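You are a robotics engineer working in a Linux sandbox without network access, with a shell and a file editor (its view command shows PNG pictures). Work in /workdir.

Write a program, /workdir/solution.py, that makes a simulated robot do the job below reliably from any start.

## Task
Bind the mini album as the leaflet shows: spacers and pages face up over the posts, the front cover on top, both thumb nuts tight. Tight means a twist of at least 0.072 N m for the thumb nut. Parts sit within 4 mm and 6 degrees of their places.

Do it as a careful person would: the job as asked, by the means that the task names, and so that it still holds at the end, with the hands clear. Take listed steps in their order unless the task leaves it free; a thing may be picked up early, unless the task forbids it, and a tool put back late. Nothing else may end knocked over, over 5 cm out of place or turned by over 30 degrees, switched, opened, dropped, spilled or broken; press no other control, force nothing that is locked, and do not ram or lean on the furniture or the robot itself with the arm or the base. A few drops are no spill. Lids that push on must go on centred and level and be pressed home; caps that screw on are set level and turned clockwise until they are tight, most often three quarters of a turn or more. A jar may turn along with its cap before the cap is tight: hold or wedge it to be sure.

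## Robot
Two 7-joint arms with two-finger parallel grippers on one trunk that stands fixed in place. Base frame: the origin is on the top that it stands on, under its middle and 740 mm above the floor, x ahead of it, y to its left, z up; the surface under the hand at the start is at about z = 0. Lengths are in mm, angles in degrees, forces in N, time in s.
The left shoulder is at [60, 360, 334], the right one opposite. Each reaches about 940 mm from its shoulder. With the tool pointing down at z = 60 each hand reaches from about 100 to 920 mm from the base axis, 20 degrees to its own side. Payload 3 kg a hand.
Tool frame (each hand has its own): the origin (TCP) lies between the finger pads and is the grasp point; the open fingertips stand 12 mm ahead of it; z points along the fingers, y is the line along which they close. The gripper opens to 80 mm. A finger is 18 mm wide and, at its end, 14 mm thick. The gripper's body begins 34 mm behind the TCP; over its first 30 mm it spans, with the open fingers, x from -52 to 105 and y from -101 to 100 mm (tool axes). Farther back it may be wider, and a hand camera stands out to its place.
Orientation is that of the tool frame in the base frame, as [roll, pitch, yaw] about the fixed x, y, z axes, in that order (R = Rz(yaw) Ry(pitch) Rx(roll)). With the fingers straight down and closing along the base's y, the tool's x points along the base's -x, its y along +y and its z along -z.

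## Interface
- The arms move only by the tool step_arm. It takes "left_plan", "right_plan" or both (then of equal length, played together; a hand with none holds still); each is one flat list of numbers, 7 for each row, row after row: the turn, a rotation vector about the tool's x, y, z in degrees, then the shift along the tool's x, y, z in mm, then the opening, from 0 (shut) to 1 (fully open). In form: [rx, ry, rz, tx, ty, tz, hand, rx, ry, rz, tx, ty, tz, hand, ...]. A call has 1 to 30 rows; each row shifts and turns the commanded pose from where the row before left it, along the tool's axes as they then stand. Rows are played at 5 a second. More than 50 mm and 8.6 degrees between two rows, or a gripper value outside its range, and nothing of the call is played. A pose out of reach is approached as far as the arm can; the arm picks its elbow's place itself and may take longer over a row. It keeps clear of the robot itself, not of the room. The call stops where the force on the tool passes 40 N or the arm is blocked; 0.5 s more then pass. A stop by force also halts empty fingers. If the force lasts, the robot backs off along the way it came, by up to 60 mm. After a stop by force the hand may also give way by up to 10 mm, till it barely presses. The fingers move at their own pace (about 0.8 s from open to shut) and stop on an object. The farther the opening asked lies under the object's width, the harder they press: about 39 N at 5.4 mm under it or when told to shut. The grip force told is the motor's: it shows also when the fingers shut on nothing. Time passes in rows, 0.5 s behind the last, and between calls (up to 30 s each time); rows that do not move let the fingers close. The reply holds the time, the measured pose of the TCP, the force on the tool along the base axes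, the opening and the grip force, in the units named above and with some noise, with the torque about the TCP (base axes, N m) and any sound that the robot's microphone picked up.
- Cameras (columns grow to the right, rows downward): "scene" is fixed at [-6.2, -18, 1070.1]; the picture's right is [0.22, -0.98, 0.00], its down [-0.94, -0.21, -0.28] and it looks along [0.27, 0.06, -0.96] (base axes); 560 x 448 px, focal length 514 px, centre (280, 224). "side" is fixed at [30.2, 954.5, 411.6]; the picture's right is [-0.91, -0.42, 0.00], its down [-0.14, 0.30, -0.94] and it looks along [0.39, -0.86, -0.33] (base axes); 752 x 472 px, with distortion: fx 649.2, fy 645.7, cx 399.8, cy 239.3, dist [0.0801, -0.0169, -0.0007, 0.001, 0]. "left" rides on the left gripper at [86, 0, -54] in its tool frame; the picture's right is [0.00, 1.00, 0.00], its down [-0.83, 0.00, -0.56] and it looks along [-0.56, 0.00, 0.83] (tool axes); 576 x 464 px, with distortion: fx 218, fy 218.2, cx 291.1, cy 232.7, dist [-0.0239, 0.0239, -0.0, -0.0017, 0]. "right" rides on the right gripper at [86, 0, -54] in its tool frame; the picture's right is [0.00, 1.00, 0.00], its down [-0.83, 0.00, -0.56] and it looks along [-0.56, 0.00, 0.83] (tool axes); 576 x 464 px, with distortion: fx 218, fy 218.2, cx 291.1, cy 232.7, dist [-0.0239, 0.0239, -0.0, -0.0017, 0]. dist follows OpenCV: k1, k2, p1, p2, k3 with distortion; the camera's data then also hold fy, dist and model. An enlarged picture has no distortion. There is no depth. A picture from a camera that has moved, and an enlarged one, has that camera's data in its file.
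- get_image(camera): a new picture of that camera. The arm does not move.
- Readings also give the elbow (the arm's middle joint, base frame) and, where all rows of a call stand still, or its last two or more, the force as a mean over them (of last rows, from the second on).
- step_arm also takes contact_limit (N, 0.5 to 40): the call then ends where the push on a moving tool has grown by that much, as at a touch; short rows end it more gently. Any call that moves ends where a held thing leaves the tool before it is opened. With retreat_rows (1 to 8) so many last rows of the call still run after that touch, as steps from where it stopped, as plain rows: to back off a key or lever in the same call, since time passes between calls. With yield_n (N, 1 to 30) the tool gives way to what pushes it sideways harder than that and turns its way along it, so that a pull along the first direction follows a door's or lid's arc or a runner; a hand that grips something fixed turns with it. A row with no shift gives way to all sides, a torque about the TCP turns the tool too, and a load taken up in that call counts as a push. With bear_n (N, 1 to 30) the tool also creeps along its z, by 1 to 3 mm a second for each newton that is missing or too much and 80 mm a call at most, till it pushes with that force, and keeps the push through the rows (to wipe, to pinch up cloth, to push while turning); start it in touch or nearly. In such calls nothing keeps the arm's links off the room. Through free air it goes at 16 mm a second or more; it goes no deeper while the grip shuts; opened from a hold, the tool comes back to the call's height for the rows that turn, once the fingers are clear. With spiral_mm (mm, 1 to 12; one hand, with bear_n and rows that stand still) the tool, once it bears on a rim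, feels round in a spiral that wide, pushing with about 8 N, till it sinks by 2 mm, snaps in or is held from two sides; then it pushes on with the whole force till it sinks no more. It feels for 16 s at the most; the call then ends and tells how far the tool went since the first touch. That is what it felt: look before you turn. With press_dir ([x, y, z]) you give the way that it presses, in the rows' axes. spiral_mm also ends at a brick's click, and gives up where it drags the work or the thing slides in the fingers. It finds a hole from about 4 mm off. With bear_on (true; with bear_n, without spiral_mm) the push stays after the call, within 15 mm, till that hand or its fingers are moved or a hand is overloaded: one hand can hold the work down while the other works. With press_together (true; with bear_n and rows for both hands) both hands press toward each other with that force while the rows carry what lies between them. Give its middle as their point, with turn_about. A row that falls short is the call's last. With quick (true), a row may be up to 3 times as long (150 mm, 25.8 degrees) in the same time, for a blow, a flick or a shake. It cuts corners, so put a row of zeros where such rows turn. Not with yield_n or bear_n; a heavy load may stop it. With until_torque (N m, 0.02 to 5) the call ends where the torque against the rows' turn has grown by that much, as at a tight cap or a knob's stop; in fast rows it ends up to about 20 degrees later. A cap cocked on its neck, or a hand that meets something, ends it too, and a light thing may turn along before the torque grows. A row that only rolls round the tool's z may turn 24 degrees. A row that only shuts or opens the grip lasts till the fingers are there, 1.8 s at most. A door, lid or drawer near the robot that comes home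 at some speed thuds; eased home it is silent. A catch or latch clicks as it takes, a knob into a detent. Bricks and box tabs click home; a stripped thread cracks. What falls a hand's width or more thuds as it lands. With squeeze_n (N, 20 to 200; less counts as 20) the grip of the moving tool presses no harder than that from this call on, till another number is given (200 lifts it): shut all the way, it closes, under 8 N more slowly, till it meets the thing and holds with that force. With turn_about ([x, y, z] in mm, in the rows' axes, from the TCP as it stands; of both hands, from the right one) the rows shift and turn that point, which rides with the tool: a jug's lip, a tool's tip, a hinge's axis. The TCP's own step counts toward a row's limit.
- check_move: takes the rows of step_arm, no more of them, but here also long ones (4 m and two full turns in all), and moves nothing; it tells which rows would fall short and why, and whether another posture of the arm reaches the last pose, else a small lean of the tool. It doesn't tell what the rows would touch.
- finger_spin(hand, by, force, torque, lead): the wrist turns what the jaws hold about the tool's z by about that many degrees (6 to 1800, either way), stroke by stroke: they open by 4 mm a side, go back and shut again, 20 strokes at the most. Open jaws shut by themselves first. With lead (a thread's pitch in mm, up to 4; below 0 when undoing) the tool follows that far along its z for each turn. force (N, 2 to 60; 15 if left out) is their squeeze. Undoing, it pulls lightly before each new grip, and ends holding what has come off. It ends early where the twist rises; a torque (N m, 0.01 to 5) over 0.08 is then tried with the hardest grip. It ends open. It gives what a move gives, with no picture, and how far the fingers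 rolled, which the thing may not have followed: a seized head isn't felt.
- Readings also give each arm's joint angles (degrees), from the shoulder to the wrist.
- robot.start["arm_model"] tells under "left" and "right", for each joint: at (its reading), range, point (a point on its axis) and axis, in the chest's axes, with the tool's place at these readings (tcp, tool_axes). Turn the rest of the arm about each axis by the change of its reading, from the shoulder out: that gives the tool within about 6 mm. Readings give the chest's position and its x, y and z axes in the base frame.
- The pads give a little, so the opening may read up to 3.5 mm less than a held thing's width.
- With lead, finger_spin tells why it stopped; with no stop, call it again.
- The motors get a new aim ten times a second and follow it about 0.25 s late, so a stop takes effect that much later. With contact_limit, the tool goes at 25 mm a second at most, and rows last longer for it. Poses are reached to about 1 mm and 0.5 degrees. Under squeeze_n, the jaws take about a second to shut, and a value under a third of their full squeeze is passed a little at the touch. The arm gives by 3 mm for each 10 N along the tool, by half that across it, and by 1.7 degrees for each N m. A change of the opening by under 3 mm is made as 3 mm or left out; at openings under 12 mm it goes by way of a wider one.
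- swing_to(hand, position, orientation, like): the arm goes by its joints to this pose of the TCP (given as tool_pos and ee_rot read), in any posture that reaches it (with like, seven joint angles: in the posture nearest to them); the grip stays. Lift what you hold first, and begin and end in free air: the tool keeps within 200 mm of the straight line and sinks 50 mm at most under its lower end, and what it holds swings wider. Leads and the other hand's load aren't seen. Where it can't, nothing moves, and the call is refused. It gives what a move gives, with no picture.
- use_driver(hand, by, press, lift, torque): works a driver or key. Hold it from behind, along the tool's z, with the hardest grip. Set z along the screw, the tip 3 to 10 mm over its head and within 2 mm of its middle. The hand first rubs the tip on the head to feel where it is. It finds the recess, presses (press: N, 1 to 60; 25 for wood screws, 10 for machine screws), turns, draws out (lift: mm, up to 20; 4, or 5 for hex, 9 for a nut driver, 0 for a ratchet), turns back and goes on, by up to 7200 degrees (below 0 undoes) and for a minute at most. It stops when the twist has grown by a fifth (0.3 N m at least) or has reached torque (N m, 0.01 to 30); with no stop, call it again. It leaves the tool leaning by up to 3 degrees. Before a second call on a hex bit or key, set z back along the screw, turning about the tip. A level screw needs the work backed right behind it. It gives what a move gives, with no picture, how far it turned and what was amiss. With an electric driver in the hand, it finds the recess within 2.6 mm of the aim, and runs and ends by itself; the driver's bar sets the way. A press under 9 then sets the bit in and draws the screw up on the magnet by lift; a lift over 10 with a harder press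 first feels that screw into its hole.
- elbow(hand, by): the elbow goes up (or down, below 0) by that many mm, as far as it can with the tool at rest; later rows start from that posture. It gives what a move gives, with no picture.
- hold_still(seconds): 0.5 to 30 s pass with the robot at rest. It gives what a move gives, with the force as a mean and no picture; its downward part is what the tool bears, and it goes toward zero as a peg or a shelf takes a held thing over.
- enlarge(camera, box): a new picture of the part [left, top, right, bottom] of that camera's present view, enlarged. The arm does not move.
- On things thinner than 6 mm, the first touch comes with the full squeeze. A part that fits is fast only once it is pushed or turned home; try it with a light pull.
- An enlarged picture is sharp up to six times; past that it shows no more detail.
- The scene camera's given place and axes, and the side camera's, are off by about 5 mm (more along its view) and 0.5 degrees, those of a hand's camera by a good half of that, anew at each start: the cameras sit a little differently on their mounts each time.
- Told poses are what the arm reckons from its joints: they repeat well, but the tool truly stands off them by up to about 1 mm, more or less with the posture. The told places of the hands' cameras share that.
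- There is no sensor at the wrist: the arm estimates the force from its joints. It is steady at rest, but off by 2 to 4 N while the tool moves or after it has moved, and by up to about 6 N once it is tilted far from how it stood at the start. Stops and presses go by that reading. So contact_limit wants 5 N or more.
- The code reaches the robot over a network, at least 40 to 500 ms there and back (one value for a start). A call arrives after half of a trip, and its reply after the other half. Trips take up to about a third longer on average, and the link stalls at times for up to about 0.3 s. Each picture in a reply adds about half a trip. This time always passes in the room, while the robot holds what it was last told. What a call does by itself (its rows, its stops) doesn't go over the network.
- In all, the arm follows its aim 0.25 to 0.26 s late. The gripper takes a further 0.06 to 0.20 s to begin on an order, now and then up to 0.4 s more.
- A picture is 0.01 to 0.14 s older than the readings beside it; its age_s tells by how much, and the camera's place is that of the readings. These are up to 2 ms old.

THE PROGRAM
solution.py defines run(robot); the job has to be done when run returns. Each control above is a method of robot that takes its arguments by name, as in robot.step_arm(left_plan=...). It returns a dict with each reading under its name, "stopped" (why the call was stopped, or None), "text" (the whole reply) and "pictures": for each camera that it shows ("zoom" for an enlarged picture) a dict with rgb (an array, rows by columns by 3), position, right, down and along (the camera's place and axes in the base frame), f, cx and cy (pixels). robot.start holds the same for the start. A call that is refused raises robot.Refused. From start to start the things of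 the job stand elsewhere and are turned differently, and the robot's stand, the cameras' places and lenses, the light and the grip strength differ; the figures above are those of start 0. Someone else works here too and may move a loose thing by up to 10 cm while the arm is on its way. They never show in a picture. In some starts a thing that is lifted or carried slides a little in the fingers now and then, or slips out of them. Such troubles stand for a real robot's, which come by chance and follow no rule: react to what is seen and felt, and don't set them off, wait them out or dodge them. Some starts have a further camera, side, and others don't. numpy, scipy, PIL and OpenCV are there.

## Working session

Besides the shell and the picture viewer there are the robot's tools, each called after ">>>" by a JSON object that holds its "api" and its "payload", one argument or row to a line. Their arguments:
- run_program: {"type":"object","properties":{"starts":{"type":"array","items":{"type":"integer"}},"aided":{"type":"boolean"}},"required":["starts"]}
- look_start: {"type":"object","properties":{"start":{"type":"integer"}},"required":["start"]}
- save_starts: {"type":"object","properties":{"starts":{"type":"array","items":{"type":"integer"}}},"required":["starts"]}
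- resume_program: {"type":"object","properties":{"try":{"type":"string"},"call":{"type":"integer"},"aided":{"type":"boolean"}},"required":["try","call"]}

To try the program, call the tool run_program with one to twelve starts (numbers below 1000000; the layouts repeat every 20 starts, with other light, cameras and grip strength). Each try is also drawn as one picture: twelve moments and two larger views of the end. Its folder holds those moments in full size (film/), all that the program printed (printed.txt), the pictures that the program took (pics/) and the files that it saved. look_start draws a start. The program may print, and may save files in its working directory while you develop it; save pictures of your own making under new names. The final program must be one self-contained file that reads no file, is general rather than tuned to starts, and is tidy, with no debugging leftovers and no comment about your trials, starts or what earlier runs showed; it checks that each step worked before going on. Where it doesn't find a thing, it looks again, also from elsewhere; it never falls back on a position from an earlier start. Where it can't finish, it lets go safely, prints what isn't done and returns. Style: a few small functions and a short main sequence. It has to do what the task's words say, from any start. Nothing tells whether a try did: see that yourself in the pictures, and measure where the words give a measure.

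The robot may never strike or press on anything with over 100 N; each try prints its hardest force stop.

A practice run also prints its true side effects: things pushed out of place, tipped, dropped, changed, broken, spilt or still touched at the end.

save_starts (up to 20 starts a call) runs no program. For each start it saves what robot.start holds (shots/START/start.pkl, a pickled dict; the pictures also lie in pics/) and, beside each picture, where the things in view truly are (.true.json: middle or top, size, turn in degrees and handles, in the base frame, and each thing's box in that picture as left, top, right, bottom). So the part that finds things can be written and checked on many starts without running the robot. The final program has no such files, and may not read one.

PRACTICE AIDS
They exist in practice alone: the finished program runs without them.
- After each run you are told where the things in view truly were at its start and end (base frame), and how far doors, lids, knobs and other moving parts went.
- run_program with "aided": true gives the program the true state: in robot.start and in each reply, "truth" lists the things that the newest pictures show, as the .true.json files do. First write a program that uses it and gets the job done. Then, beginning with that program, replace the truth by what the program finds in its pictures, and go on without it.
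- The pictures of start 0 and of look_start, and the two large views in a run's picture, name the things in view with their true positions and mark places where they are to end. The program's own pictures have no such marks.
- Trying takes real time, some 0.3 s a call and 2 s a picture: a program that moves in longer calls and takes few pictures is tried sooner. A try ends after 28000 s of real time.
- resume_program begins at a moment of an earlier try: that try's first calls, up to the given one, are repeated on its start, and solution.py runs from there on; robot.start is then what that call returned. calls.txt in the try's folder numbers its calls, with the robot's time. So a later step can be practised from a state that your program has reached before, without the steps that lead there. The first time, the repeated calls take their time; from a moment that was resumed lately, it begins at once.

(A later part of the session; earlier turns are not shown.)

>>> {"api": "run_program", "payload": {
  "starts": [37,38,39,1041,2045,3048,4053,5055,6046,7047,8043,9054]
}}

```text
start 37: the program ran to its end; ended at 1111 s after 402 calls; force stops 0; side effects: none; picture: runs/047_start37/film.png
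truly, at the start (base frame, mm): album back cover middle [367.0, 38.0, 18.0], turned -109.0 degrees; spacer strip middle [234.0, -100.0, 16.0], turned -88.0 degrees; pink album page middle [364.0, 287.0, 17.0], turned -81.0 degrees; spacer strip middle [236.0, -150.0, 16.0], turned -88.0 degrees; yellow album page middle [336.0, -160.0, 17.0], turned -88.0 degrees; spacer strip middle [238.0, -200.0, 16.0], turned -88.0 degrees; green album page middle [451.0, 376.0, 17.0], turned -81.0 degrees; spacer strip middle [240.0, -250.0, 16.0], turned -88.0 degrees; blue album page middle [258.0, 316.0, 17.0], turned -81.0 degrees; spacer strip middle [242.0, -300.0, 16.0], turned -88.0 degrees; album front cover middle [437.0, -171.0, 16.0], turned -88.0 degrees; thumb nut middle [342.0, -286.0, 12.0], turned 92.0 degrees; thumb nut middle [402.0, -283.0, 12.0], turned 92.0 degrees; mini album leaflet middle [651.0, 26.0, 133.0], turned -90.0 degrees; mini album parts board middle [338.0, -206.0, 7.0], turned -88.0 degrees; mini album parts board middle [356.0, 335.0, 7.0], turned -81.0 degrees
truly, at the end (base frame, mm): album back cover middle [335.0, -35.0, 18.0], turned 3.0 degrees; spacer strip middle [286.0, -38.0, 4.0], turned 3.0 degrees; pink album page middle [339.0, -35.0, 8.0], turned 3.0 degrees; spacer strip middle [286.0, -38.0, 9.0], turned 3.0 degrees; yellow album page middle [339.0, -35.0, 13.0], turned 3.0 degrees; spacer strip middle [286.0, -38.0, 14.0], turned 4.0 degrees; green album page middle [339.0, -36.0, 18.0], turned 3.0 degrees; spacer strip middle [286.0, -38.0, 19.0], turned 3.0 degrees; blue album page middle [339.0, -35.0, 23.0], turned 3.0 degrees; spacer strip middle [286.0, -38.0, 24.0], turned 3.0 degrees; album front cover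 middle [335.0, -36.0, 27.0], turned 3.0 degrees; thumb nut middle [287.0, -58.0, 34.0], turned 73.0 degrees; thumb nut middle [285.0, -18.0, 34.0], turned 73.0 degrees; mini album parts board middle [356.0, 335.0, 7.0], turned -81.0 degrees; mini album parts board middle [338.0, -206.0, 7.0], turned -88.0 degrees
The album is bound.

start 38: the program ran to its end; ended at 1865 s after 518 calls; force stops 0; side effects: none; picture: runs/047_start38/film.png
truly, at the start (base frame, mm): album back cover middle [364.0, 25.0, 18.0], turned -158.0 degrees; spacer strip middle [275.0, -143.0, 16.0], turned -90.0 degrees; pink album page middle [334.0, 252.0, 17.0], turned -83.0 degrees; spacer strip middle [275.0, -193.0, 16.0], turned -90.0 degrees; yellow album page middle [375.0, -207.0, 17.0], turned -90.0 degrees; spacer strip middle [275.0, -243.0, 16.0], turned -90.0 degrees; green album page middle [424.0, 338.0, 17.0], turned -83.0 degrees; spacer strip middle [276.0, -293.0, 16.0], turned -90.0 degrees; blue album page middle [229.0, 284.0, 17.0], turned -83.0 degrees; spacer strip middle [276.0, -343.0, 16.0], turned -90.0 degrees; album front cover middle [475.0, -222.0, 16.0], turned -90.0 degrees; thumb nut middle [385.0, -350.0, 12.0], turned 34.0 degrees; thumb nut middle [436.0, -333.0, 12.0], turned 90.0 degrees; mini album leaflet middle [638.0, 50.0, 133.0], turned -90.0 degrees; mini album parts board middle [375.0, -253.0, 7.0], turned -90.0 degrees
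truly, at the end (base frame, mm): album back cover middle [332.0, -72.0, 18.0], turned -9.0 degrees; spacer strip middle [284.0, -66.0, 4.0], turned -9.0 degrees; pink album page middle [336.0, -73.0, 8.0], turned -8.0 degrees; spacer strip middle [284.0, -66.0, 9.0], turned -9.0 degrees; yellow album page middle [336.0, -74.0, 13.0], turned -9.0 degrees; spacer strip middle [284.0, -66.0, 14.0], turned -10.0 degrees; green album page middle [336.0, -73.0, 18.0], turned -9.0 degrees; spacer strip middle [284.0, -65.0, 19.0], turned -9.0 degrees; blue album page middle [336.0, -74.0, 23.0], turned -9.0 degrees; spacer strip middle [283.0, -65.0, 24.0], turned -10.0 degrees; album front cover middle [331.0, -74.0, 27.0], turned -9.0 degrees; thumb nut middle [280.0, -85.0, 34.0], turned 6.0 degrees; thumb nut middle [286.0, -45.0, 34.0], turned 52.0 degrees; mini album parts board middle [376.0, -256.0, 7.0], turned -90.0 degrees; mini album parts board middle [328.0, 300.0, 7.0], turned -83.0 degrees
Trying again: the right hand was stopped: the grip shut on nothing.
Trying again: the album is not where it was.
Trying again: the right hand was stopped: the grip shut on nothing.
Trying again: the album is not where it was.
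Trying again: the right hand was stopped: the grip shut on nothing.
The album is bound.

start 39: the program ran to its end; ended at 1147 s after 395 calls; force stops 0; side effects: none; picture: runs/047_start39/film.png
truly, at the start (base frame, mm): album back cover middle [345.0, 14.0, 18.0], turned -152.0 degrees; spacer strip middle [266.0, -107.0, 16.0], turned -96.0 degrees; pink album page middle [366.0, 279.0, 17.0], turned -89.0 degrees; spacer strip middle [261.0, -157.0, 16.0], turned -96.0 degrees; yellow album page middle [359.0, -181.0, 17.0], turned -96.0 degrees; spacer strip middle [256.0, -206.0, 16.0], turned -96.0 degrees; green album page middle [465.0, 356.0, 17.0], turned -89.0 degrees; spacer strip middle [251.0, -256.0, 16.0], turned -96.0 degrees; blue album page middle [265.0, 322.0, 17.0], turned -89.0 degrees; spacer strip middle [246.0, -306.0, 16.0], turned -96.0 degrees; album front cover middle [457.0, -207.0, 16.0], turned -96.0 degrees; thumb nut middle [352.0, -277.0, 12.0], turned 2.0 degrees; thumb nut middle [391.0, -293.0, 12.0], turned -126.0 degrees; mini album leaflet middle [636.0, 99.0, 133.0], turned -88.0 degrees; mini album parts board middle [365.0, 328.0, 7.0], turned -89.0 degrees; mini album parts board middle [354.0, -227.0, 7.0], turned -96.0 degrees
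truly, at the end (base frame, mm): album back cover middle [335.0, -58.0, 18.0], turned -2.0 degrees; spacer strip middle [286.0, -57.0, 4.0], turned -1.0 degrees; pink album page middle [339.0, -57.0, 8.0], turned -1.0 degrees; spacer strip middle [287.0, -57.0, 9.0], turned -2.0 degrees; yellow album page middle [339.0, -59.0, 13.0], turned -2.0 degrees; spacer strip middle [286.0, -57.0, 14.0], turned -2.0 degrees; green album page middle [339.0, -59.0, 18.0], turned -2.0 degrees; spacer strip middle [286.0, -57.0, 19.0], turned -2.0 degrees; blue album page middle [339.0, -59.0, 23.0], turned -2.0 degrees; spacer strip middle [286.0, -57.0, 24.0], turned -2.0 degrees; album front cover middle [334.0, -59.0, 27.0], turned -2.0 degrees; thumb nut middle [286.0, -37.0, 34.0], turned -14.0 degrees; thumb nut middle [285.0, -77.0, 34.0], turned -145.0 degrees; mini album parts board middle [354.0, -233.0, 7.0], turned -95.0 degrees; mini album parts board middle [365.0, 328.0, 7.0], turned -89.0 degrees
The album is bound.

start 1041: the program ran to its end; ended at 1211 s after 423 calls; force stops 0; side effects: none; picture: runs/047_start1041/film.png
truly, at the start (base frame, mm): album back cover middle [387.0, 152.0, 18.0], turned -127.0 degrees; spacer strip middle [246.0, -79.0, 16.0], turned -91.0 degrees; pink album page middle [368.0, 350.0, 17.0], turned -87.0 degrees; spacer strip middle [245.0, -129.0, 16.0], turned -91.0 degrees; yellow album page middle [345.0, -144.0, 17.0], turned -91.0 degrees; spacer strip middle [244.0, -179.0, 16.0], turned -91.0 degrees; green album page middle [464.0, 430.0, 17.0], turned -87.0 degrees; spacer strip middle [244.0, -229.0, 16.0], turned -91.0 degrees; blue album page middle [265.0, 389.0, 17.0],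 turned -87.0 degrees; spacer strip middle [243.0, -279.0, 16.0], turned -91.0 degrees; album front cover middle [445.0, -162.0, 16.0], turned -91.0 degrees; thumb nut middle [343.0, -270.0, 12.0], turned 89.0 degrees; thumb nut middle [386.0, -255.0, 12.0], turned -131.0 degrees; mini album parts board middle [344.0, -190.0, 7.0], turned -91.0 degrees; mini album leaflet middle [649.0, 94.0, 133.0], turned -91.0 degrees; mini album parts board middle [365.0, 399.0, 7.0], turned -87.0 degrees
truly, at the end (base frame, mm): album back cover middle [337.0, -22.0, 18.0], turned -1.0 degrees; spacer strip middle [287.0, -20.0, 4.0], turned -2.0 degrees; pink album page middle [340.0, -21.0, 8.0], turned -1.0 degrees; spacer strip middle [288.0, -20.0, 9.0], turned -1.0 degrees; yellow album page middle [340.0, -22.0, 13.0], turned -2.0 degrees; spacer strip middle [287.0, -21.0, 14.0], turned -2.0 degrees; green album page middle [340.0, -23.0, 18.0], turned -1.0 degrees; spacer strip middle [287.0, -21.0, 19.0], turned -1.0 degrees; blue album page middle [340.0, -22.0, 23.0], turned -1.0 degrees; spacer strip middle [287.0, -22.0, 24.0], turned -2.0 degrees; album front cover middle [336.0, -23.0, 27.0], turned -2.0 degrees; thumb nut middle [287.0, -41.0, 34.0], turned 68.0 degrees; thumb nut middle [288.0, -1.0, 34.0], turned -155.0 degrees; mini album parts board middle [365.0, 399.0, 7.0], turned -87.0 degrees; mini album parts board middle [344.0, -193.0, 7.0], turned -91.0 degrees
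The album is bound.

start 2045: the program ran to its end; ended at 1170 s after 433 calls; force stops 0; side effects: none; picture: runs/047_start2045/film.png
truly, at the start (base frame, mm): album back cover middle [332.0, 113.0, 18.0], turned 77.0 degrees; spacer strip middle [190.0, -83.0, 16.0], turned -89.0 degrees; pink album page middle [306.0, 357.0, 17.0], turned -94.0 degrees; spacer strip middle [191.0, -133.0, 16.0], turned -89.0 degrees; yellow album page middle [291.0, -145.0, 17.0], turned -89.0 degrees; spacer strip middle [192.0, -183.0, 16.0], turned -89.0 degrees; green album page middle [410.0, 425.0, 17.0], turned -94.0 degrees; spacer strip middle [193.0, -233.0, 16.0], turned -89.0 degrees; blue album page middle [209.0, 408.0, 17.0], turned -94.0 degrees; spacer strip middle [194.0, -283.0, 16.0], turned -89.0 degrees; album front cover middle [391.0, -158.0, 16.0], turned -89.0 degrees; thumb nut middle [294.0, -271.0, 12.0], turned 91.0 degrees; thumb nut middle [372.0, -284.0, 12.0], turned -79.0 degrees; mini album leaflet middle [591.0, 93.0, 133.0], turned -89.0 degrees
truly, at the end (base frame, mm): album back cover middle [338.0, -23.0, 18.0], turned 1.0 degrees; spacer strip middle [289.0, -24.0, 4.0], turned 2.0 degrees; pink album page middle [342.0, -22.0, 8.0], turned 2.0 degrees; spacer strip middle [289.0, -24.0, 9.0], turned 1.0 degrees; yellow album page middle [342.0, -23.0, 13.0], turned 1.0 degrees; spacer strip middle [289.0, -24.0, 14.0], turned 1.0 degrees; green album page middle [342.0, -23.0, 18.0], turned 1.0 degrees; spacer strip middle [289.0, -24.0, 19.0], turned 1.0 degrees; blue album page middle [342.0, -23.0, 23.0], turned 1.0 degrees; spacer strip middle [289.0, -24.0, 24.0], turned 1.0 degrees;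 album front cover middle [338.0, -23.0, 27.0], turned 1.0 degrees; thumb nut middle [289.0, -4.0, 34.0], turned 71.0 degrees; thumb nut middle [290.0, -44.0, 34.0], turned -110.0 degrees; mini album parts board middle [309.0, 406.0, 7.0], turned -94.0 degrees
Trying again: the nut part is not where it was.
The album is bound.

start 3048: the program ran to its end; ended at 1249 s after 430 calls; force stops 0; side effects: none; picture: runs/047_start3048/film.png
truly, at the start (base frame, mm): album back cover middle [296.0, 144.0, 18.0], turned -123.0 degrees; spacer strip middle [194.0, -80.0, 16.0], turned -92.0 degrees; pink album page middle [309.0, 339.0, 17.0], turned -91.0 degrees; spacer strip middle [192.0, -130.0, 16.0], turned -92.0 degrees; yellow album page middle [292.0, -147.0, 17.0], turned -92.0 degrees; spacer strip middle [191.0, -180.0, 16.0], turned -92.0 degrees; green album page middle [410.0, 412.0, 17.0], turned -91.0 degrees; spacer strip middle [190.0, -230.0, 16.0], turned -92.0 degrees; blue album page middle [209.0, 386.0, 17.0], turned -91.0 degrees; spacer strip middle [188.0, -280.0, 16.0], turned -92.0 degrees; album front cover middle [391.0, -166.0, 16.0], turned -92.0 degrees; thumb nut middle [288.0, -273.0, 12.0], turned 88.0 degrees; thumb nut middle [348.0, -274.0, 12.0], turned 88.0 degrees; mini album leaflet middle [583.0, 115.0, 133.0], turned -91.0 degrees; mini album parts board middle [291.0, -193.0, 7.0], turned -92.0 degrees; mini album parts board middle [309.0, 388.0, 7.0], turned -91.0 degrees
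truly, at the end (base frame, mm): album back cover middle [331.0, -23.0, 18.0], turned -3.0 degrees; spacer strip middle [283.0, -21.0, 4.0], turned -3.0 degrees; pink album page middle [336.0, -23.0, 8.0], turned -3.0 degrees; spacer strip middle [283.0, -22.0, 9.0], turned -3.0 degrees; yellow album page middle [336.0, -24.0, 13.0], turned -3.0 degrees; spacer strip middle [283.0, -21.0, 14.0], turned -3.0 degrees; green album page middle [336.0, -24.0, 18.0], turned -3.0 degrees; spacer strip middle [282.0, -21.0, 19.0], turned -3.0 degrees; blue album page middle [335.0, -25.0, 23.0], turned -3.0 degrees; spacer strip middle [283.0, -22.0, 24.0], turned -3.0 degrees; album front cover middle [331.0, -25.0, 27.0], turned -4.0 degrees; thumb nut middle [283.0, -1.0, 34.0], turned 64.0 degrees; thumb nut middle [281.0, -41.0, 34.0], turned 63.0 degrees; mini album parts board middle [309.0, 388.0, 7.0], turned -91.0 degrees
The album is bound.

start 4053: the program ran to its end; ended at 1044 s after 394 calls; force stops 0; side effects: none; picture: runs/047_start4053/film.png
truly, at the start (base frame, mm): album back cover middle [406.0, 167.0, 18.0], turned 141.0 degrees; spacer strip middle [210.0, -58.0, 16.0], turned -85.0 degrees; pink album page middle [373.0, 402.0, 17.0], turned -90.0 degrees; spacer strip middle [214.0, -108.0, 16.0], turned -85.0 degrees; yellow album page middle [315.0, -114.0, 17.0], turned -85.0 degrees; spacer strip middle [218.0, -158.0, 16.0], turned -85.0 degrees; green album page middle [473.0, 477.0, 17.0], turned -90.0 degrees; spacer strip middle [223.0, -208.0, 16.0], turned -85.0 degrees; blue album page middle [273.0, 447.0, 17.0], turned -90.0 degrees; spacer strip middle [227.0, -258.0, 16.0], turned -85.0 degrees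; album front cover middle [416.0, -121.0, 16.0], turned -85.0 degrees; thumb nut middle [326.0, -239.0, 12.0], turned 95.0 degrees; thumb nut middle [385.0, -234.0, 12.0], turned 95.0 degrees; mini album leaflet middle [643.0, 150.0, 133.0], turned -90.0 degrees; mini album parts board middle [319.0, -160.0, 7.0], turned -85.0 degrees; mini album parts board middle [373.0, 451.0, 7.0], turned -90.0 degrees
truly, at the end (base frame, mm): album back cover middle [329.0, 12.0, 18.0], turned 6.0 degrees; spacer strip middle [281.0, 7.0, 4.0], turned 6.0 degrees; pink album page middle [333.0, 12.0, 8.0], turned 6.0 degrees; spacer strip middle [281.0, 7.0, 9.0], turned 6.0 degrees; yellow album page middle [334.0, 13.0, 13.0], turned 6.0 degrees; spacer strip middle [281.0, 7.0, 14.0], turned 6.0 degrees; green album page middle [333.0, 11.0, 18.0], turned 5.0 degrees; spacer strip middle [281.0, 7.0, 19.0], turned 6.0 degrees; blue album page middle [333.0, 12.0, 23.0], turned 6.0 degrees; spacer strip middle [281.0, 6.0, 24.0], turned 6.0 degrees; album front cover middle [329.0, 11.0, 27.0], turned 6.0 degrees; thumb nut middle [283.0, -13.0, 34.0], turned 71.0 degrees; thumb nut middle [279.0, 27.0, 34.0], turned 75.0 degrees; mini album parts board middle [373.0, 451.0, 7.0], turned -90.0 degrees
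The album is bound.

start 5055: the program ran to its end; ended at 1213 s after 452 calls; force stops 0; side effects: none; picture: runs/047_start5055/film.png
truly, at the start (base frame, mm): album back cover middle [389.0, 122.0, 18.0], turned -159.0 degrees; spacer strip middle [236.0, -51.0, 16.0], turned -97.0 degrees; pink album page middle [310.0, 323.0, 17.0], turned -91.0 degrees; spacer strip middle [229.0, -101.0, 16.0], turned -97.0 degrees; yellow album page middle [327.0, -127.0, 17.0], turned -97.0 degrees; spacer strip middle [223.0, -150.0, 16.0], turned -97.0 degrees; green album page middle [411.0, 396.0, 17.0], turned -91.0 degrees; spacer strip middle [216.0, -200.0, 16.0], turned -97.0 degrees; blue album page middle [211.0, 371.0, 17.0], turned -91.0 degrees; spacer strip middle [210.0, -249.0, 16.0], turned -97.0 degrees; album front cover middle [424.0, -156.0, 16.0], turned -97.0 degrees; thumb nut middle [311.0, -252.0, 12.0], turned 83.0 degrees; thumb nut middle [377.0, -247.0, 12.0], turned -148.0 degrees; mini album leaflet middle [626.0, 127.0, 133.0], turned -87.0 degrees; mini album parts board middle [321.0, -173.0, 7.0], turned -97.0 degrees; mini album parts board middle [311.0, 372.0, 7.0], turned -91.0 degrees
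truly, at the end (base frame, mm): album back cover middle [348.0, 2.0, 18.0], turned -9.0 degrees; spacer strip middle [301.0, 9.0, 4.0], turned -9.0 degrees; pink album page middle [353.0, 1.0, 8.0], turned -9.0 degrees; spacer strip middle [301.0, 10.0, 9.0], turned -9.0 degrees; yellow album page middle [353.0, 2.0, 13.0], turned -9.0 degrees; spacer strip middle [301.0, 9.0, 14.0], turned -9.0 degrees; green album page middle [353.0, 0.0, 18.0], turned -9.0 degrees; spacer strip middle [300.0, 9.0, 19.0], turned -9.0 degrees; blue album page middle [353.0, 0.0, 23.0], turned -9.0 degrees; spacer strip middle [300.0, 9.0, 24.0], turned -9.0 degrees; album front cover middle [348.0, 1.0, 27.0], turned -9.0 degrees; thumb nut middle [297.0, -10.0, 34.0], turned 60.0 degrees; thumb nut middle [303.0, 29.0, 34.0], turned -172.0 degrees; mini album parts board middle [311.0, 372.0, 7.0], turned -91.0 degrees
Trying again: no hand reaches the blue part.
The album is bound.

start 6046: the program ran to its end; ended at 1131 s after 447 calls; force stops 0; side effects: none; picture: runs/047_start6046/film.png
truly, at the start (base frame, mm): album back cover middle [293.0, 118.0, 18.0], turned 3.0 degrees; spacer strip middle [218.0, -45.0, 16.0], turned -100.0 degrees; pink album page middle [312.0, 429.0, 17.0], turned -87.0 degrees; spacer strip middle [210.0, -95.0, 16.0], turned -100.0 degrees; yellow album page middle [306.0, -126.0, 17.0], turned -100.0 degrees; spacer strip middle [201.0, -144.0, 16.0], turned -100.0 degrees; green album page middle [409.0, 508.0, 17.0], turned -87.0 degrees; spacer strip middle [193.0, -193.0, 16.0], turned -100.0 degrees; blue album page middle [210.0, 469.0, 17.0], turned -87.0 degrees; spacer strip middle [184.0, -243.0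, 16.0], turned -100.0 degrees; album front cover middle [402.0, -158.0, 16.0], turned -100.0 degrees; thumb nut middle [304.0, -256.0, 12.0], turned 66.0 degrees; thumb nut middle [344.0, -260.0, 12.0], turned 80.0 degrees; mini album leaflet middle [585.0, 210.0, 133.0], turned -89.0 degrees; mini album parts board middle [310.0, 478.0, 7.0], turned -87.0 degrees; mini album parts board middle [298.0, -171.0, 7.0], turned -100.0 degrees
truly, at the end (base frame, mm): album back cover middle [345.0, -2.0, 18.0], turned -12.0 degrees; spacer strip middle [297.0, 7.0, 4.0], turned -12.0 degrees; pink album page middle [349.0, -2.0, 8.0], turned -11.0 degrees; spacer strip middle [297.0, 8.0, 9.0], turned -12.0 degrees; yellow album page middle [349.0, -3.0, 13.0], turned -12.0 degrees; spacer strip middle [297.0, 7.0, 14.0], turned -11.0 degrees; green album page middle [349.0, -3.0, 18.0], turned -11.0 degrees; spacer strip middle [297.0, 7.0, 19.0], turned -11.0 degrees; blue album page middle [349.0, -3.0, 23.0], turned -12.0 degrees; spacer strip middle [297.0, 7.0, 24.0], turned -11.0 degrees; album front cover middle [345.0, -3.0, 27.0], turned -12.0 degrees; thumb nut middle [301.0, 27.0, 34.0], turned 38.0 degrees; thumb nut middle [293.0, -12.0, 34.0], turned 53.0 degrees; mini album leaflet middle [585.0, 210.0, 133.0], turned -89.0 degrees; mini album parts board middle [310.0, 478.0, 7.0], turned -87.0 degrees
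Trying again: the nut part is not where it was.
The album is bound.

start 7047: the program ran to its end; ended at 1502 s after 506 calls; force stops 1, the hardest at 40 N; side effects: none; picture: runs/047_start7047/film.png
truly, at the start (base frame, mm): album back cover middle [345.0, 187.0, 18.0], turned -154.0 degrees; spacer strip middle [218.0, -28.0, 16.0], turned -92.0 degrees; pink album page middle [350.0, 413.0, 17.0], turned -97.0 degrees; spacer strip middle [216.0, -78.0, 16.0], turned -92.0 degrees; yellow album page middle [316.0, -96.0, 17.0], turned -92.0 degrees; spacer strip middle [214.0, -128.0, 16.0], turned -92.0 degrees; green album page middle [459.0, 475.0, 17.0], turned -97.0 degrees; spacer strip middle [212.0, -178.0, 16.0], turned -92.0 degrees; blue album page middle [257.0, 470.0, 17.0], turned -97.0 degrees; spacer strip middle [210.0, -228.0, 16.0], turned -92.0 degrees; album front cover middle [415.0, -116.0, 16.0], turned -92.0 degrees; thumb nut middle [311.0, -222.0, 12.0], turned 88.0 degrees; thumb nut middle [376.0, -215.0, 12.0], turned 27.0 degrees; mini album leaflet middle [593.0, 76.0, 133.0], turned -90.0 degrees; mini album parts board middle [356.0, 461.0, 7.0], turned -97.0 degrees
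truly, at the end (base frame, mm): album back cover middle [334.0, 31.0, 18.0], turned -1.0 degrees; spacer strip middle [284.0, 32.0, 4.0], turned -1.0 degrees; pink album page middle [338.0, 31.0, 8.0], turned -1.0 degrees; spacer strip middle [284.0, 31.0, 9.0], turned -1.0 degrees; yellow album page middle [337.0, 30.0, 13.0], turned -1.0 degrees; spacer strip middle [285.0, 31.0, 14.0], turned -1.0 degrees; green album page middle [338.0, 31.0, 18.0], turned -1.0 degrees; spacer strip middle [285.0, 31.0, 19.0], turned -1.0 degrees; blue album page middle [337.0, 30.0, 23.0], turned -1.0 degrees; spacer strip middle [284.0, 31.0, 24.0], turned -1.0 degrees; album front cover middle [333.0, 30.0, 27.0], turned -1.0 degrees; thumb nut middle [284.0, 12.0, 34.0], turned 65.0 degrees; thumb nut middle [285.0, 52.0, 34.0], turned 4.0 degrees; mini album parts board middle [357.0, 461.0, 7.0], turned -97.0 degrees
Trying again: the blue part is not seen in the fingers.
Trying again: the blue part is not seen in the fingers.
Trying again: the fingers missed the blue part.
Trying again: the album is not where it was.
The album is bound.

start 8043: the program ran to its end; ended at 1153 s after 417 calls; force stops 0; side effects: none; picture: runs/047_start8043/film.png
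truly, at the start (base frame, mm): album back cover middle [351.0, 61.0, 18.0], turned 68.0 degrees; spacer strip middle [263.0, -129.0, 16.0], turned -87.0 degrees; pink album page middle [324.0, 267.0, 17.0], turned -79.0 degrees; spacer strip middle [266.0, -179.0, 16.0], turned -87.0 degrees; yellow album page middle [366.0, -188.0, 17.0], turned -87.0 degrees; spacer strip middle [268.0, -229.0, 16.0], turned -87.0 degrees; green album page middle [408.0, 359.0, 17.0], turned -79.0 degrees; spacer strip middle [270.0, -279.0, 16.0], turned -87.0 degrees; blue album page middle [217.0, 292.0, 17.0], turned -79.0 degrees; spacer strip middle [272.0, -329.0, 16.0], turned -87.0 degrees; album front cover middle [467.0, -200.0, 16.0], turned -87.0 degrees; thumb nut middle [372.0, -314.0, 12.0], turned 93.0 degrees; thumb nut middle [444.0, -326.0, 12.0], turned 1.0 degrees; mini album leaflet middle [642.0, 41.0, 133.0], turned -89.0 degrees; mini album parts board middle [368.0, -234.0, 7.0], turned -87.0 degrees; mini album parts board middle [315.0, 315.0, 7.0], turned -79.0 degrees
truly, at the end (base frame, mm): album back cover middle [326.0, -67.0, 18.0], turned 4.0 degrees; spacer strip middle [278.0, -70.0, 4.0], turned 4.0 degrees; pink album page middle [330.0, -66.0, 8.0], turned 4.0 degrees; spacer strip middle [278.0, -70.0, 9.0], turned 4.0 degrees; yellow album page middle [330.0, -67.0, 13.0], turned 4.0 degrees; spacer strip middle [277.0, -70.0, 14.0], turned 4.0 degrees; green album page middle [330.0, -67.0, 18.0], turned 4.0 degrees; spacer strip middle [277.0, -70.0, 19.0], turned 4.0 degrees; blue album page middle [330.0, -67.0, 23.0], turned 4.0 degrees; spacer strip middle [277.0, -70.0, 24.0], turned 4.0 degrees; album front cover middle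 [326.0, -68.0, 27.0], turned 4.0 degrees; thumb nut middle [276.0, -50.0, 34.0], turned 75.0 degrees; thumb nut middle [278.0, -90.0, 34.0], turned -17.0 degrees; mini album parts board middle [368.0, -235.0, 7.0], turned -87.0 degrees; mini album parts board middle [315.0, 315.0, 7.0], turned -79.0 degrees
The album is bound.

start 9054: the program ran to its end; ended at 1324 s after 432 calls; force stops 0; side effects: none; picture: runs/047_start9054/film.png
truly, at the start (base frame, mm): album back cover middle [400.0, 5.0, 18.0], turned 108.0 degrees; spacer strip middle [237.0, -173.0, 16.0], turned -85.0 degrees; pink album page middle [312.0, 231.0, 17.0], turned -101.0 degrees; spacer strip middle [241.0, -223.0, 16.0], turned -85.0 degrees; yellow album page middle [342.0, -228.0, 17.0], turned -85.0 degrees; spacer strip middle [246.0, -273.0, 16.0], turned -85.0 degrees; green album page middle [424.0, 285.0, 17.0], turned -101.0 degrees; spacer strip middle [250.0, -322.0, 16.0], turned -85.0 degrees; blue album page middle [222.0, 294.0, 17.0], turned -101.0 degrees; spacer strip middle [255.0, -372.0, 16.0], turned -85.0 degrees; album front cover middle [443.0, -235.0, 16.0], turned -85.0 degrees; thumb nut middle [340.0, -372.0, 12.0], turned 137.0 degrees; thumb nut middle [398.0, -367.0, 12.0], turned 163.0 degrees; mini album leaflet middle [637.0, 9.0, 133.0], turned -87.0 degrees; mini album parts board middle [346.0, -274.0, 7.0], turned -85.0 degrees; mini album parts board middle [321.0, 279.0, 7.0], turned -101.0 degrees
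truly, at the end (base frame, mm): album back cover middle [339.0, -102.0, 18.0], turned 7.0 degrees; spacer strip middle [290.0, -108.0, 4.0], turned 6.0 degrees; pink album page middle [342.0, -101.0, 8.0], turned 6.0 degrees; spacer strip middle [290.0, -107.0, 9.0], turned 6.0 degrees; yellow album page middle [343.0, -102.0, 13.0], turned 6.0 degrees; spacer strip middle [290.0, -108.0, 14.0], turned 7.0 degrees; green album page middle [343.0, -101.0, 18.0], turned 7.0 degrees; spacer strip middle [290.0, -108.0, 19.0], turned 7.0 degrees; blue album page middle [343.0, -102.0, 23.0], turned 7.0 degrees; spacer strip middle [290.0, -108.0, 24.0], turned 7.0 degrees; album front cover middle [338.0, -102.0, 27.0], turned 7.0 degrees; thumb nut middle [293.0, -127.0, 34.0], turned 114.0 degrees; thumb nut middle [288.0, -88.0, 34.0], turned 144.0 degrees; mini album parts board middle [347.0, -277.0, 7.0], turned -85.0 degrees
The album is bound.
```

```bash
cd /workdir && cp solution.py good_047.py && grep -E '!!!!!|gap|finger_spin|board|album \[' runs/047_start38/log.txt | sed -n '/board/,$p' | sed -E "s/\{'by[^}]*\}//; s/stopped: the twist.*/TIGHT/" | cut -c1-190
```

```text
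   board 0.34 [336.1 -114.0 6.0 y1.0 t0.0]
  posts 0.84 [-0.6 -0.3 0.0 y-0.5 t0.0] album [338.1 35.9 0.3 y-88.3 t0.0]
  posts 0.95 [0.3 -0.3 -0.0 y-0.2 t0.0] album [336.0 -79.4 0.2 y1.1 t0.0]
  posts 0.84 [-2.4 1.6 -0.0 y0.7 t0.0] album [333.1 -76.5 0.3 y1.9 t0.0]
  posts 0.97 [0.4 -0.2 0.0 y-0.1 t0.0] album [336.3 -79.4 0.3 y1.2 t0.0]
  gap 5.51
#337 finger_spin R  [286.5, -61.3, 42.4] [1.4, 1.0, -1.5] 24.60 0.10 0.04 [89, 17, -26, 156, 43, 12, 120] fingers rolled: 1150.0 strokes: 7
  posts 0.97 [-0.3 -0.1 0.0 y-0.1 t0.0] album [333.9 -81.1 0.5 y-1.4 t0.0]
  gap 2.34
#346 finger_spin R  [285.3, -59.8, 44.1] [1.9, -1.2, -1.6] 24.20 0.00 -0.09 [51, 14, 2, 159, -3, 8, 1] fingers rolled: 1043.0 strokes: 8 TIGHT
  posts 1.00 [-0.2 0.6 0.0 y0.1 t0.0] album [334.1 -79.4 0.4 y-1.5 t0.0]
  gap -0.00
#353 finger_spin R  [286.2, -57.3, 46.5] [1.2, -1.9, -1.3] 24.20 0.10 0.08 [58, 14, -3, 158, 6, 8, 58] fingers rolled: 21.0 strokes: 2 TIGHT
  posts 0.95 [0.2 0.6 -0.0 y0.2 t0.0] album [334.0 -77.6 0.6 y-0.6 t0.0]
  posts 0.46 [-2.2 -1.8 0.0 y-0.3 t0.0] album [330.6 -80.7 0.6 y-1.4 t0.0]
  gap 5.43
#381 finger_spin R  [283.7, -99.7, 43.1] [2.1, -1.5, -1.2] 24.30 0.10 0.11 [81, 14, -21, 161, 42, 8, 120] fingers rolled: 1150.0 strokes: 7
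  gap 2.75
#388 finger_spin R  [282.4, -98.4, 42.4] [1.4, -1.4, 0.4] 24.20 0.10 -0.08 [48, 12, 1, 164, -5, 5, -8] fingers rolled: 1025.0 strokes: 9 TIGHT
  gap -0.23
#395 finger_spin R  [281.9, -95.8, 46.1] [1.9, -0.5, -2.7] 23.20 0.00 -0.09 [114, 21, -49, 158, 64, 17, -20] fingers rolled: 126.0 strokes: 5 TIGHT
  gap 0.49
#401 finger_spin R  [287.7, -92.6, 44.9] [1.9, -0.7, -1.7] 24.20 0.10 -0.11 [88, 15, -27, 160, 45, 10, -35] fingers rolled: 135.0 strokes: 4 TIGHT
  gap -0.07
#407 finger_spin R  [289.8, -90.5, 42.4] [1.5, -0.2, -0.9] 0.00 21.60 0.15 [64, 13, -9, 162, 20, 5, -31] fingers rolled: 140.0 strokes: 5 stopped: the grip shut on nothing
!!!!! the right hand was stopped: the grip shut on nothing
!!!!! the album is not where it was
  gap 0.35
#432 finger_spin R  [284.2, -100.0, 46.2] [1.5, -0.7, -1.0] 24.20 0.00 0.08 [61, 11, -7, 164, 16, 5, 44] fingers rolled: 21.0 strokes: 2 TIGHT
  gap -0.06
#438 finger_spin R  [286.5, -59.9, 47.1] [1.5, -1.2, -2.9] 24.20 0.00 0.01 [54, 13, -1, 159, 1, 8, 4] fingers rolled: 142.0 strokes: 4 TIGHT
  gap -0.34
#444 finger_spin R  [290.5, -55.1, 47.2] [2.2, -0.4, -1.7] 24.20 0.00 0.04 [75, 15, -16, 157, 25, 10, 108] fingers rolled: 76.0 strokes: 4 TIGHT
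  gap 0.10
#450 finger_spin R  [290.2, -54.7, 46.4] [1.3, 0.0, -0.9] 24.00 0.10 0.10 [88, 17, -26, 155, 39, 12, 101] fingers rolled: 64.0 strokes: 4 TIGHT
  gap -0.16
#457 finger_spin R  [289.4, -50.9, 47.1] [1.5, -1.0, -0.4] 24.20 0.00 0.03 [97, 19, -34, 154, 45, 14, 103] fingers rolled: 91.0 strokes: 3 TIGHT
  gap -0.15
#463 finger_spin R  [289.3, -48.1, 47.4] [1.7, -2.5, -1.6] 23.00 0.10 0.07 [29, 15, 18, 156, -26, 10, -113] fingers rolled: 235.0 strokes: 5 TIGHT
  gap -0.44
#469 finger_spin R  [288.9, -46.5, 47.1] [1.1, -1.4, -0.7] 24.20 0.10 -0.01 [44, 14, 7, 157, -12, 9, 29] fingers rolled: 169.0 strokes: 6 TIGHT
  gap -0.32
#475 finger_spin R  [293.1, -43.9, 47.6] [2.9, -2.4, -0.8] 23.00 0.00 0.08 [24, 17, 23, 154, -32, 12, -104] fingers rolled: 242.0 strokes: 5 TIGHT
  gap -0.45
#481 finger_spin R  [295.6, -45.1, 45.4] [3.3, -1.1, -1.3] 0.00 21.80 0.05 [53, 15, 0, 156, -3, 9, -14] fingers rolled: 155.0 strokes: 3 stopped: the grip shut on nothing
!!!!! the right hand was stopped: the grip shut on nothing
!!!!! the album is not where it was
  gap 0.00
#507 finger_spin R  [284.5, -62.9, 44.2] [3.5, -1.0, 0.0] 0.00 22.10 -0.04 [39, 14, 10, 159, -16, 8, -50] fingers rolled: 168.0 strokes: 5 stopped: the grip shut on nothing
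!!!!! the right hand was stopped: the grip shut on nothing
  gap -0.17
#513 finger_spin R  [283.7, -45.1, 50.6] [3.3, -1.4, -0.5] 23.40 0.00 0.10 [49, 13, 4, 157, -6, 10, 63] fingers rolled: 12.0 strokes: 2 TIGHT
```

```bash
cd /workdir && sed -n '/===== blue/,/===== spacer/p' runs/047_start7047/log.txt | grep -v -E 'check_move' | sed -E 's/ head pan.*\]//' | awk '!/step_arm/ || /stopped|squeeze|contact/' | cut -c1-200 | head -120
```

```text
===== blue call 212
  grip Grip(hand='left', x=33.0, y=np.float64(0.3333333333333333), heading=-90, pitch=35, width=32.0, play=8, depth=3)
#218 enlarge L 
   locate blue None colour 0.86 agree 0.95 [258.9 473.7 17.6 y-97.6 t0.0]
  approach miss [0.31, 0.8, -0.14]
  approach miss [-0.09, -0.0, -0.64]
#221 step_arm L {'contact_limit': 7} [255.8, 440.8, 31.3] [0.5, -1.8, 2.3] 40.10 0.10 0.05 [-24, 11, 7, 165, -24, 40, -1] stopped in row 3 (left hand): the force on the tool changed by as much as was 
#222 step_arm L {'squeeze_n': 25} [255.6, 440.7, 31.6] [0.7, -1.9, 1.3] 28.60 26.10 0.23 [-24, 11, 7, 165, -24, 40, -1]
#224 enlarge L 
   locate blue 0 colour -0.40 agree 0.00 None
   locate blue 0 colour 0.79 agree 0.38 [243.0 472.9 59.1 y-79.8 t8.0]
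   locate blue 0 colour -0.37 agree 0.00 None
   locate blue 0 colour 0.66 agree 0.21 [247.1 474.1 56.6 y-82.9 t16.0]
   locate blue 0 colour -0.32 agree 0.00 None
!!!!! the blue part is not seen in the fingers
#229 step_arm L {'contact_limit': 7} [352.9, 388.0, 31.2] [1.2, -2.3, 2.9] 28.30 26.30 0.02 [-17, 19, 12, 149, -13, 48, 2] stopped in row 8 (left hand): the force on the tool changed by as much as was
#230 step_arm L {'squeeze_n': 25} [352.8, 388.0, 31.2] [0.9, -2.2, 2.6] 41.40 0.00 0.03 [-17, 19, 12, 149, -13, 48, 2]
  grip Grip(hand='left', x=-15, y=0, heading=180, pitch=0, width=58.0, play=18, depth=np.float64(6.0))
#236 enlarge L 
   locate blue 0 colour 0.90 agree 0.90 [339.8 419.6 16.8 y-77.5 t0.0]
#237 step_arm L {'contact_limit': 7} [336.1, 434.2, 26.6] [0.3, -1.4, 0.6] 76.40 0.20 0.29 [-16, 13, 1, 172, 1, -5, -94]
#238 step_arm L {'squeeze_n': 25} [336.2, 434.1, 26.5] [0.4, -1.4, 1.5] 57.10 15.00 -0.03 [-16, 13, 1, 172, 1, -5, -94] stops so far: 1, the hardest at 40 N stopped in row 1 (left hand): the force on 
#241 elbow L {'by': 200} [334.5, 315.4, 74.5] [0.4, -0.4, 0.3] 0.00 33.40 0.04 [120, 9, -95, 173, 50, 12, -107] left hand out of reach, approached as far as the arm can: row 1 stops so far: 1, the har
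#244 enlarge L 
   locate green None colour 0.99 agree 1.00 [335.6 172.2 19.1 y-90.2 t0.0]
  posts 0.95 [-0.3 -0.5 0.0 y0.1 t0.0] album [335.2 172.6 1.2 y-90.1 t0.0]
#246 enlarge L 
!!!!! the blue part is not seen in the fingers
#250 swing_to L  [529.5, 500.6, 349.9] [-0.8, -1.1, 1.2] 0.00 34.10 0.03 [-18, -10, 1, 128, 0, 63, 3] stops so far: 1, the hardest at 40 N
#253 enlarge R 
   locate blue 0 colour -0.07 agree 0.00 None
#256 enlarge R 
  candidate 0.19 [368.2 321.5 16.0 y112.0 t0.0]
  candidate 0.17 [438.2 281.5 16.0 y24.0 t0.0]
  candidate 0.16 [441.2 96.5 16.0 y-32.0 t0.0]
  candidate 0.16 [461.2 248.5 16.0 y56.0 t0.0]
  candidate 0.16 [408.2 306.5 16.0 y-8.0 t0.0]
  candidate 0.15 [475.2 187.5 16.0 y-4.0 t0.0]
#258 enlarge R 
  candidate 0.20 [293.0 181.0 16.0 y-180.0 t0.0]
  candidate 0.19 [284.0 223.0 16.0 y160.0 t0.0]
  candidate 0.19 [291.0 142.0 16.0 y-164.0 t0.0]
  candidate 0.19 [369.0 320.0 16.0 y112.0 t0.0]
  candidate 0.18 [299.0 260.0 16.0 y-180.0 t0.0]
  candidate 0.14 [308.0 106.0 16.0 y-168.0 t0.0]
#260 enlarge R 
  candidate 0.17 [352.0 285.0 16.0 y24.0 t0.0]
  candidate 0.17 [371.0 120.0 16.0 y-40.0 t0.0]
  candidate 0.16 [390.0 190.0 16.0 y8.0 t0.0]
  candidate 0.16 [110.0 190.0 16.0 y-180.0 t0.0]
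  candidate 0.15 [375.0 253.0 16.0 y52.0 t0.0]
  candidate 0.15 [322.0 310.0 16.0 y-8.0 t0.0]
#262 enlarge R 
  candidate 0.25 [285.0 -27.0 16.0 y180.0 t0.0]
  candidate 0.23 [301.0 -63.0 16.0 y168.0 t0.0]
  candidate 0.23 [281.0 12.0 16.0 y132.0 t0.0]
  candidate 0.18 [287.0 53.0 16.0 y-168.0 t0.0]
  candidate 0.16 [317.0 -4.0 16.0 y168.0 t0.0]
  candidate 0.15 [326.0 -93.0 16.0 y-180.0 t0.0]
#264 enlarge R 
  candidate 0.23 [343.0 -94.0 16.0 y-8.0 t0.0]
  candidate 0.23 [373.0 -56.0 16.0 y-48.0 t0.0]
  candidate 0.21 [387.0 -18.0 16.0 y20.0 t0.0]
  candidate 0.18 [334.0 -56.0 16.0 y-44.0 t0.0]
  candidate 0.16 [110.0 10.0 16.0 y-180.0 t0.0]
  candidate 0.16 [389.0 21.0 16.0 y20.0 t0.0]
#268 enlarge L 
  candidate 0.91 [340.0 421.0 16.0 y-76.0 t0.0]
#271 enlarge L 
   locate blue None colour 0.94 agree 0.94 [340.5 419.4 17.2 y-78.2 t0.0]
  found [340.5 419.4 17.2 y-78.2 t0.0]
  grip Grip(hand='left', x=33.0, y=np.float64(0.3333333333333333), heading=-90, pitch=35, width=32.0, play=8, depth=3)
#278 enlarge L 
   locate blue None colour 0.87 agree 0.96 [340.7 418.9 17.5 y-78.2 t0.0]
  approach miss [0.48, -1.87, -0.78]
  approach miss [0.58, 0.23, -0.28]
  approach miss [0.18, 0.13, -0.18]
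#282 step_arm L {'contact_limit': 7} [347.9, 388.0, 31.3] [0.8, -1.7, 2.5] 40.50 0.00 0.09 [-13, 18, 6, 150, 1, 47, 4] stops so far: 1, the hardest at 40 N stopped in row 3 (left hand): the force on t
#283 step_arm L {'squeeze_n': 25} [349.1, 389.1, 33.2] [0.8, -1.5, 7.3] 0.00 0.30 -0.10 [-13, 17, 6, 150, 1, 47, 4] stops so far: 1, the hardest at 40 N
!!!!! the fingers missed the blue part
#289 enlarge R 
   locate blue 0 colour -0.07 agree 0.00 None
#293 enlarge L 
  candidate 0.91 [320.9 413.0 16.0 y-68.0 t0.0]
#296 enlarge L 
   locate blue None colour 0.94 agree 0.90 [320.7 411.9 16.2 y-67.3 t7.4]
  found [320.7 411.9 16.2 y-67.3 t7.4]
  grip Grip(hand='right', x=10, y=0, heading=180, pitch=0, width=58.0, play=18, depth=np.float64(6.0))
#303 enlarge R 
   locate blue None colour 0.89 agree 0.94 [318.4 411.9 15.0 y-67.1 t7.4]
#304 step_arm R {'contact_limit': 7} [321.1, 400.9, 24.8] [-0.1, -0.9, 3.0] 76.00 0.30 0.19 [61, 89, 48, 26, -59, 74, -210] stops so far: 1, the hardest at 40 N stopped in row 13 (right hand): the for
#305 step_arm R {'squeeze_n': 25} [321.7, 400.7, 24.7] [0.8, -0.3, 2.9] 56.90 26.10 0.11 [61, 89, 48, 26, -59, 74, -210] stops so far: 1, the hardest at 40 N
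#308 elbow R {'by': 200} [326.9, 294.7, 73.3] [0.6, 0.0, 0.6] 56.90 25.80 -0.06 [53, 49, 19, 87, -26, 48, -200] right hand out of reach, approached as far as the arm can: row 1 stops so far: 1, the ha
#310 enlarge R 
   locate green 0 colour -0.36 agree 0.00 None
!!!!! the album is not where it was
#315 step_arm R {'contact_limit': 7} [317.0, -101.2, 25.6] [0.0, 0.4, 2.8] 56.90 25.60 -0.06 [17, 20, 18, 156, -48, 8, -187] stops so far: 1, the hardest at 40 N stopped in row 8 (right hand): the for
#316 step_arm R {'squeeze_n': 25} [317.1, -101.2, 25.6] [0.8, 0.6, -0.1] 69.90 0.10 -0.02 [17, 20, 18, 156, -48, 8, -187] stops so far: 1, the hardest at 40 N
#321 elbow R {'by': 200} [352.4, -7.6, 113.3] [0.1, -1.5, 1.0] 69.90 0.00 0.02 [11, 11, 37, 147, -44, 23, -89] right hand out of reach, approached as far as the arm can: row 1 stops so far: 1, the har
#323 enlarge R 
  candidate 0.98 [333.2 172.6 16.0 y-92.0 t0.0]
#326 enlarge R 
   locate green None colour 0.99 agree 0.99 [333.0 172.8 18.2 y-89.9 t0.0]
  grip Grip(hand='left', x=-15, y=0, heading=180, pitch=0, width=58.0, play=18, depth=np.float64(6.0))
#332 enlarge L 
   locate blue None colour 0.81 agree 0.92 [319.1 -89.7 17.4 y-92.5 t0.0]
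#333 step_arm L {'contact_limit': 7} [320.5, -74.0, 20.7] [1.0, -1.1, 1.5] 75.80 0.10 0.27 [36, 31, 19, 132, -30, 20, -12] stops so far: 1, the hardest at 40 N
#334 step_arm L {'contact_limit': 7} [320.1, -74.1, 23.1] [0.7, -0.8, -0.3] 75.80 0.10 0.18 [36, 31, 20, 132, -30, 21, -12] stops so far: 1, the hardest at 40 N
#335 step_arm L {'squeeze_n': 25} [320.1, -74.1, 23.0] [0.8, -0.5, -0.4] 56.90 26.30 0.18 [36, 31, 20, 132, -30, 21, -12] stops so far: 1, the hardest at 40 N
#338 enlarge L 
   locate green None colour 0.98 agree 1.00 [336.0 172.2 19.2 y-90.1 t0.0]
  posts 0.98 [-0.3 -0.5 0.0 y0.1 t0.0] album [335.6 172.5 1.2 y-90.0 t0.0]
#340 enlarge L 
   locate blue None colour 0.65 agree 0.87 [336.0 172.4 52.8 y-91.2 t0.4]
  in hand change [0.7 0.6 -0.1 y-1.1 t0.0]
  posts 0.96 [0.1 -0.4 0.3 y-0.2 t0.0] album [335.0 172.4 1.5 y-90.3 t0.0]
  approach miss [-0.49, -0.36, 1.44]
  approach miss [-0.09, -0.56, 0.84]
  approach miss [0.01, -0.36, 0.24]
  approach miss [-0.09, -0.06, -0.16]
```

```bash
cd /workdir && cat mont.py && sed -n '/^#38[5-9] /,/^#434 /p' runs/047_start38/log.txt | grep -v -E 'candidate|check_move' | sed -E "s/ head pan.*\]//; s/\{'by[^}]*\}//; s/stopped: the twist.*/TIGHT/" | grep -E 'locate front|finger_spin|contact|enlarge' | cut -c1-170 | head -50; sed -n '/^#434 /,$p' runs/047_start38/log.txt | grep -E 'locate front' | cut -c1-120
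```

```text
import cv2,numpy as np,sys
# mont.py out h ncol files...
out,h,nc=sys.argv[1],int(sys.argv[2]),int(sys.argv[3])
ims=[]
for f in sys.argv[4:]:
    i=cv2.imread(f if f.endswith(('.png','.jpg')) else f+'.png')
    i=cv2.resize(i,(int(i.shape[1]*h/i.shape[0]),h),interpolation=cv2.INTER_AREA if h<i.shape[0] else cv2.INTER_CUBIC)
    cv2.putText(i,f.split('/')[-1][:-4] if f.endswith('.png') else f.split('/')[-1],(4,14),0,0.5,(0,255,255),1); ims.append(i)
R=[np.hstack(ims[k:k+nc]) for k in range(0,len(ims),nc)]
W=max(r.shape[1] for r in R)
cv2.imwrite('/workdir/v/'+out+'.png',np.vstack([np.pad(r,((0,0),(0,W-r.shape[1]),(0,0))) for r in R]))
#385 enlarge R 
   locate front 0 colour 0.87 agree 0.73 [332.5 -80.8 29.3 y-1.9 t0.0]
#387 step_arm R {'contact_limit': 7} [282.6, -99.1, 46.7] [3.5, -0.4, -0.9] 31.40 0.10 0.03 [80, 12, -22, 162, 36, 8, -125]
#388 finger_spin R  [282.4, -98.4, 42.4] [1.4, -1.4, 0.4] 24.20 0.10 -0.08 [48, 12, 1, 164, -5, 5, -8] fingers rolled: 1025.0 strokes: 9 TIGHT
#392 enlarge R 
   locate front 0 colour 0.81 agree 0.73 [331.5 -78.1 29.5 y-0.7 t0.0]
#394 step_arm R {'contact_limit': 7} [282.1, -96.6, 46.8] [2.1, -1.1, -0.5] 30.20 0.10 0.11 [48, 11, 1, 164, -3, 5, 38]
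#395 finger_spin R  [281.9, -95.8, 46.1] [1.9, -0.5, -2.7] 23.20 0.00 -0.09 [114, 21, -49, 158, 64, 17, -20] fingers rolled: 126.0 strokes: 5 TIGHT
#398 enlarge R 
   locate front 0 colour 0.81 agree 0.72 [339.0 -77.3 28.6 y-5.2 t0.0]
#400 step_arm R {'contact_limit': 7} [287.8, -92.8, 46.1] [2.5, 0.4, -0.2] 30.90 0.10 -0.05 [114, 22, -49, 157, 65, 18, -7]
#401 finger_spin R  [287.7, -92.6, 44.9] [1.9, -0.7, -1.7] 24.20 0.10 -0.11 [88, 15, -27, 160, 45, 10, -35] fingers rolled: 135.0 strokes: 4 TIGHT
#404 enlarge R 
   locate front 0 colour 0.80 agree 0.73 [340.0 -76.0 28.6 y-6.8 t0.0]
#406 step_arm R {'contact_limit': 7} [289.1, -90.9, 46.1] [3.3, 0.3, -1.1] 30.60 0.10 -0.08 [93, 16, -32, 159, 48, 11, 6]
#407 finger_spin R  [289.8, -90.5, 42.4] [1.5, -0.2, -0.9] 0.00 21.60 0.15 [64, 13, -9, 162, 20, 5, -31] fingers rolled: 140.0 strokes: 5 stopped: the grip shut on nothin
#410 enlarge R 
   locate front 0 colour 0.75 agree 0.12 [363.7 -78.3 29.3 y-17.6 t0.0]
#414 enlarge R 
#417 enlarge R 
   locate front None colour 0.91 agree 0.81 [367.1 -71.3 29.8 y-6.9 t0.0]
#419 enlarge R 
   locate front 0 colour 0.89 agree 0.75 [367.8 -71.0 29.6 y-6.8 t0.0]
#420 step_arm R {'contact_limit': 7} [318.7, -65.1, 43.4] [2.4, -0.2, -1.4] 70.60 0.10 -0.08 [57, 16, -6, 156, 11, 9, -133]
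#428 enlarge R 
   locate front 0 colour 0.81 agree 0.74 [334.5 -79.5 29.2 y1.2 t0.0]
#430 step_arm R {'contact_limit': 7} [284.8, -100.5, 47.9] [1.6, -0.3, -1.3] 31.00 0.00 0.03 [56, 10, -4, 164, 9, 5, 26]
#431 step_arm R {'contact_limit': 7} [284.9, -100.4, 46.2] [1.4, 0.2, -1.5] 31.00 0.00 0.04 [56, 11, -4, 164, 9, 5, 26]
#432 finger_spin R  [284.2, -100.0, 46.2] [1.5, -0.7, -1.0] 24.20 0.00 0.08 [61, 11, -7, 164, 16, 5, 44] fingers rolled: 21.0 strokes: 2 TIGHT
   locate front 0 colour 0.79 agree 0.72 [335.8 -81.9 29.2 y-1.8 t0.0]
   locate front 0 colour 0.80 agree 0.74 [337.3 -79.1 29.8 y-4.1 t0.0]
   locate front 0 colour 0.81 agree 0.75 [336.5 -78.7 29.5 y-5.4 t0.0]
   locate front 0 colour 0.81 agree 0.78 [336.5 -73.8 29.5 y-3.2 t0.0]
   locate front 0 colour 0.79 agree 0.72 [333.9 -75.9 29.4 y-8.8 t0.0]
   locate front 0 colour 0.81 agree 0.75 [334.1 -75.8 29.7 y-9.3 t0.0]
   locate front 0 colour 0.81 agree 0.72 [337.7 -72.1 29.8 y-10.8 t0.0]
   locate front 0 colour 0.80 agree 0.74 [336.5 -74.3 29.8 y-12.8 t0.0]
   locate front 0 colour 0.65 agree 0.09 [357.7 -78.6 29.8 y-28.2 t0.0]
   locate front 24 colour 0.90 agree 0.78 [363.4 -71.4 28.9 y-15.7 t0.0]
   locate front 0 colour 0.86 agree 0.80 [364.1 -70.7 29.3 y-15.6 t0.0]
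   locate front 0 colour 0.82 agree 0.74 [335.8 -80.1 29.7 y1.7 t0.0]
   locate front 0 colour 0.81 agree 0.73 [329.1 -70.3 29.7 y-7.8 t0.0]
```

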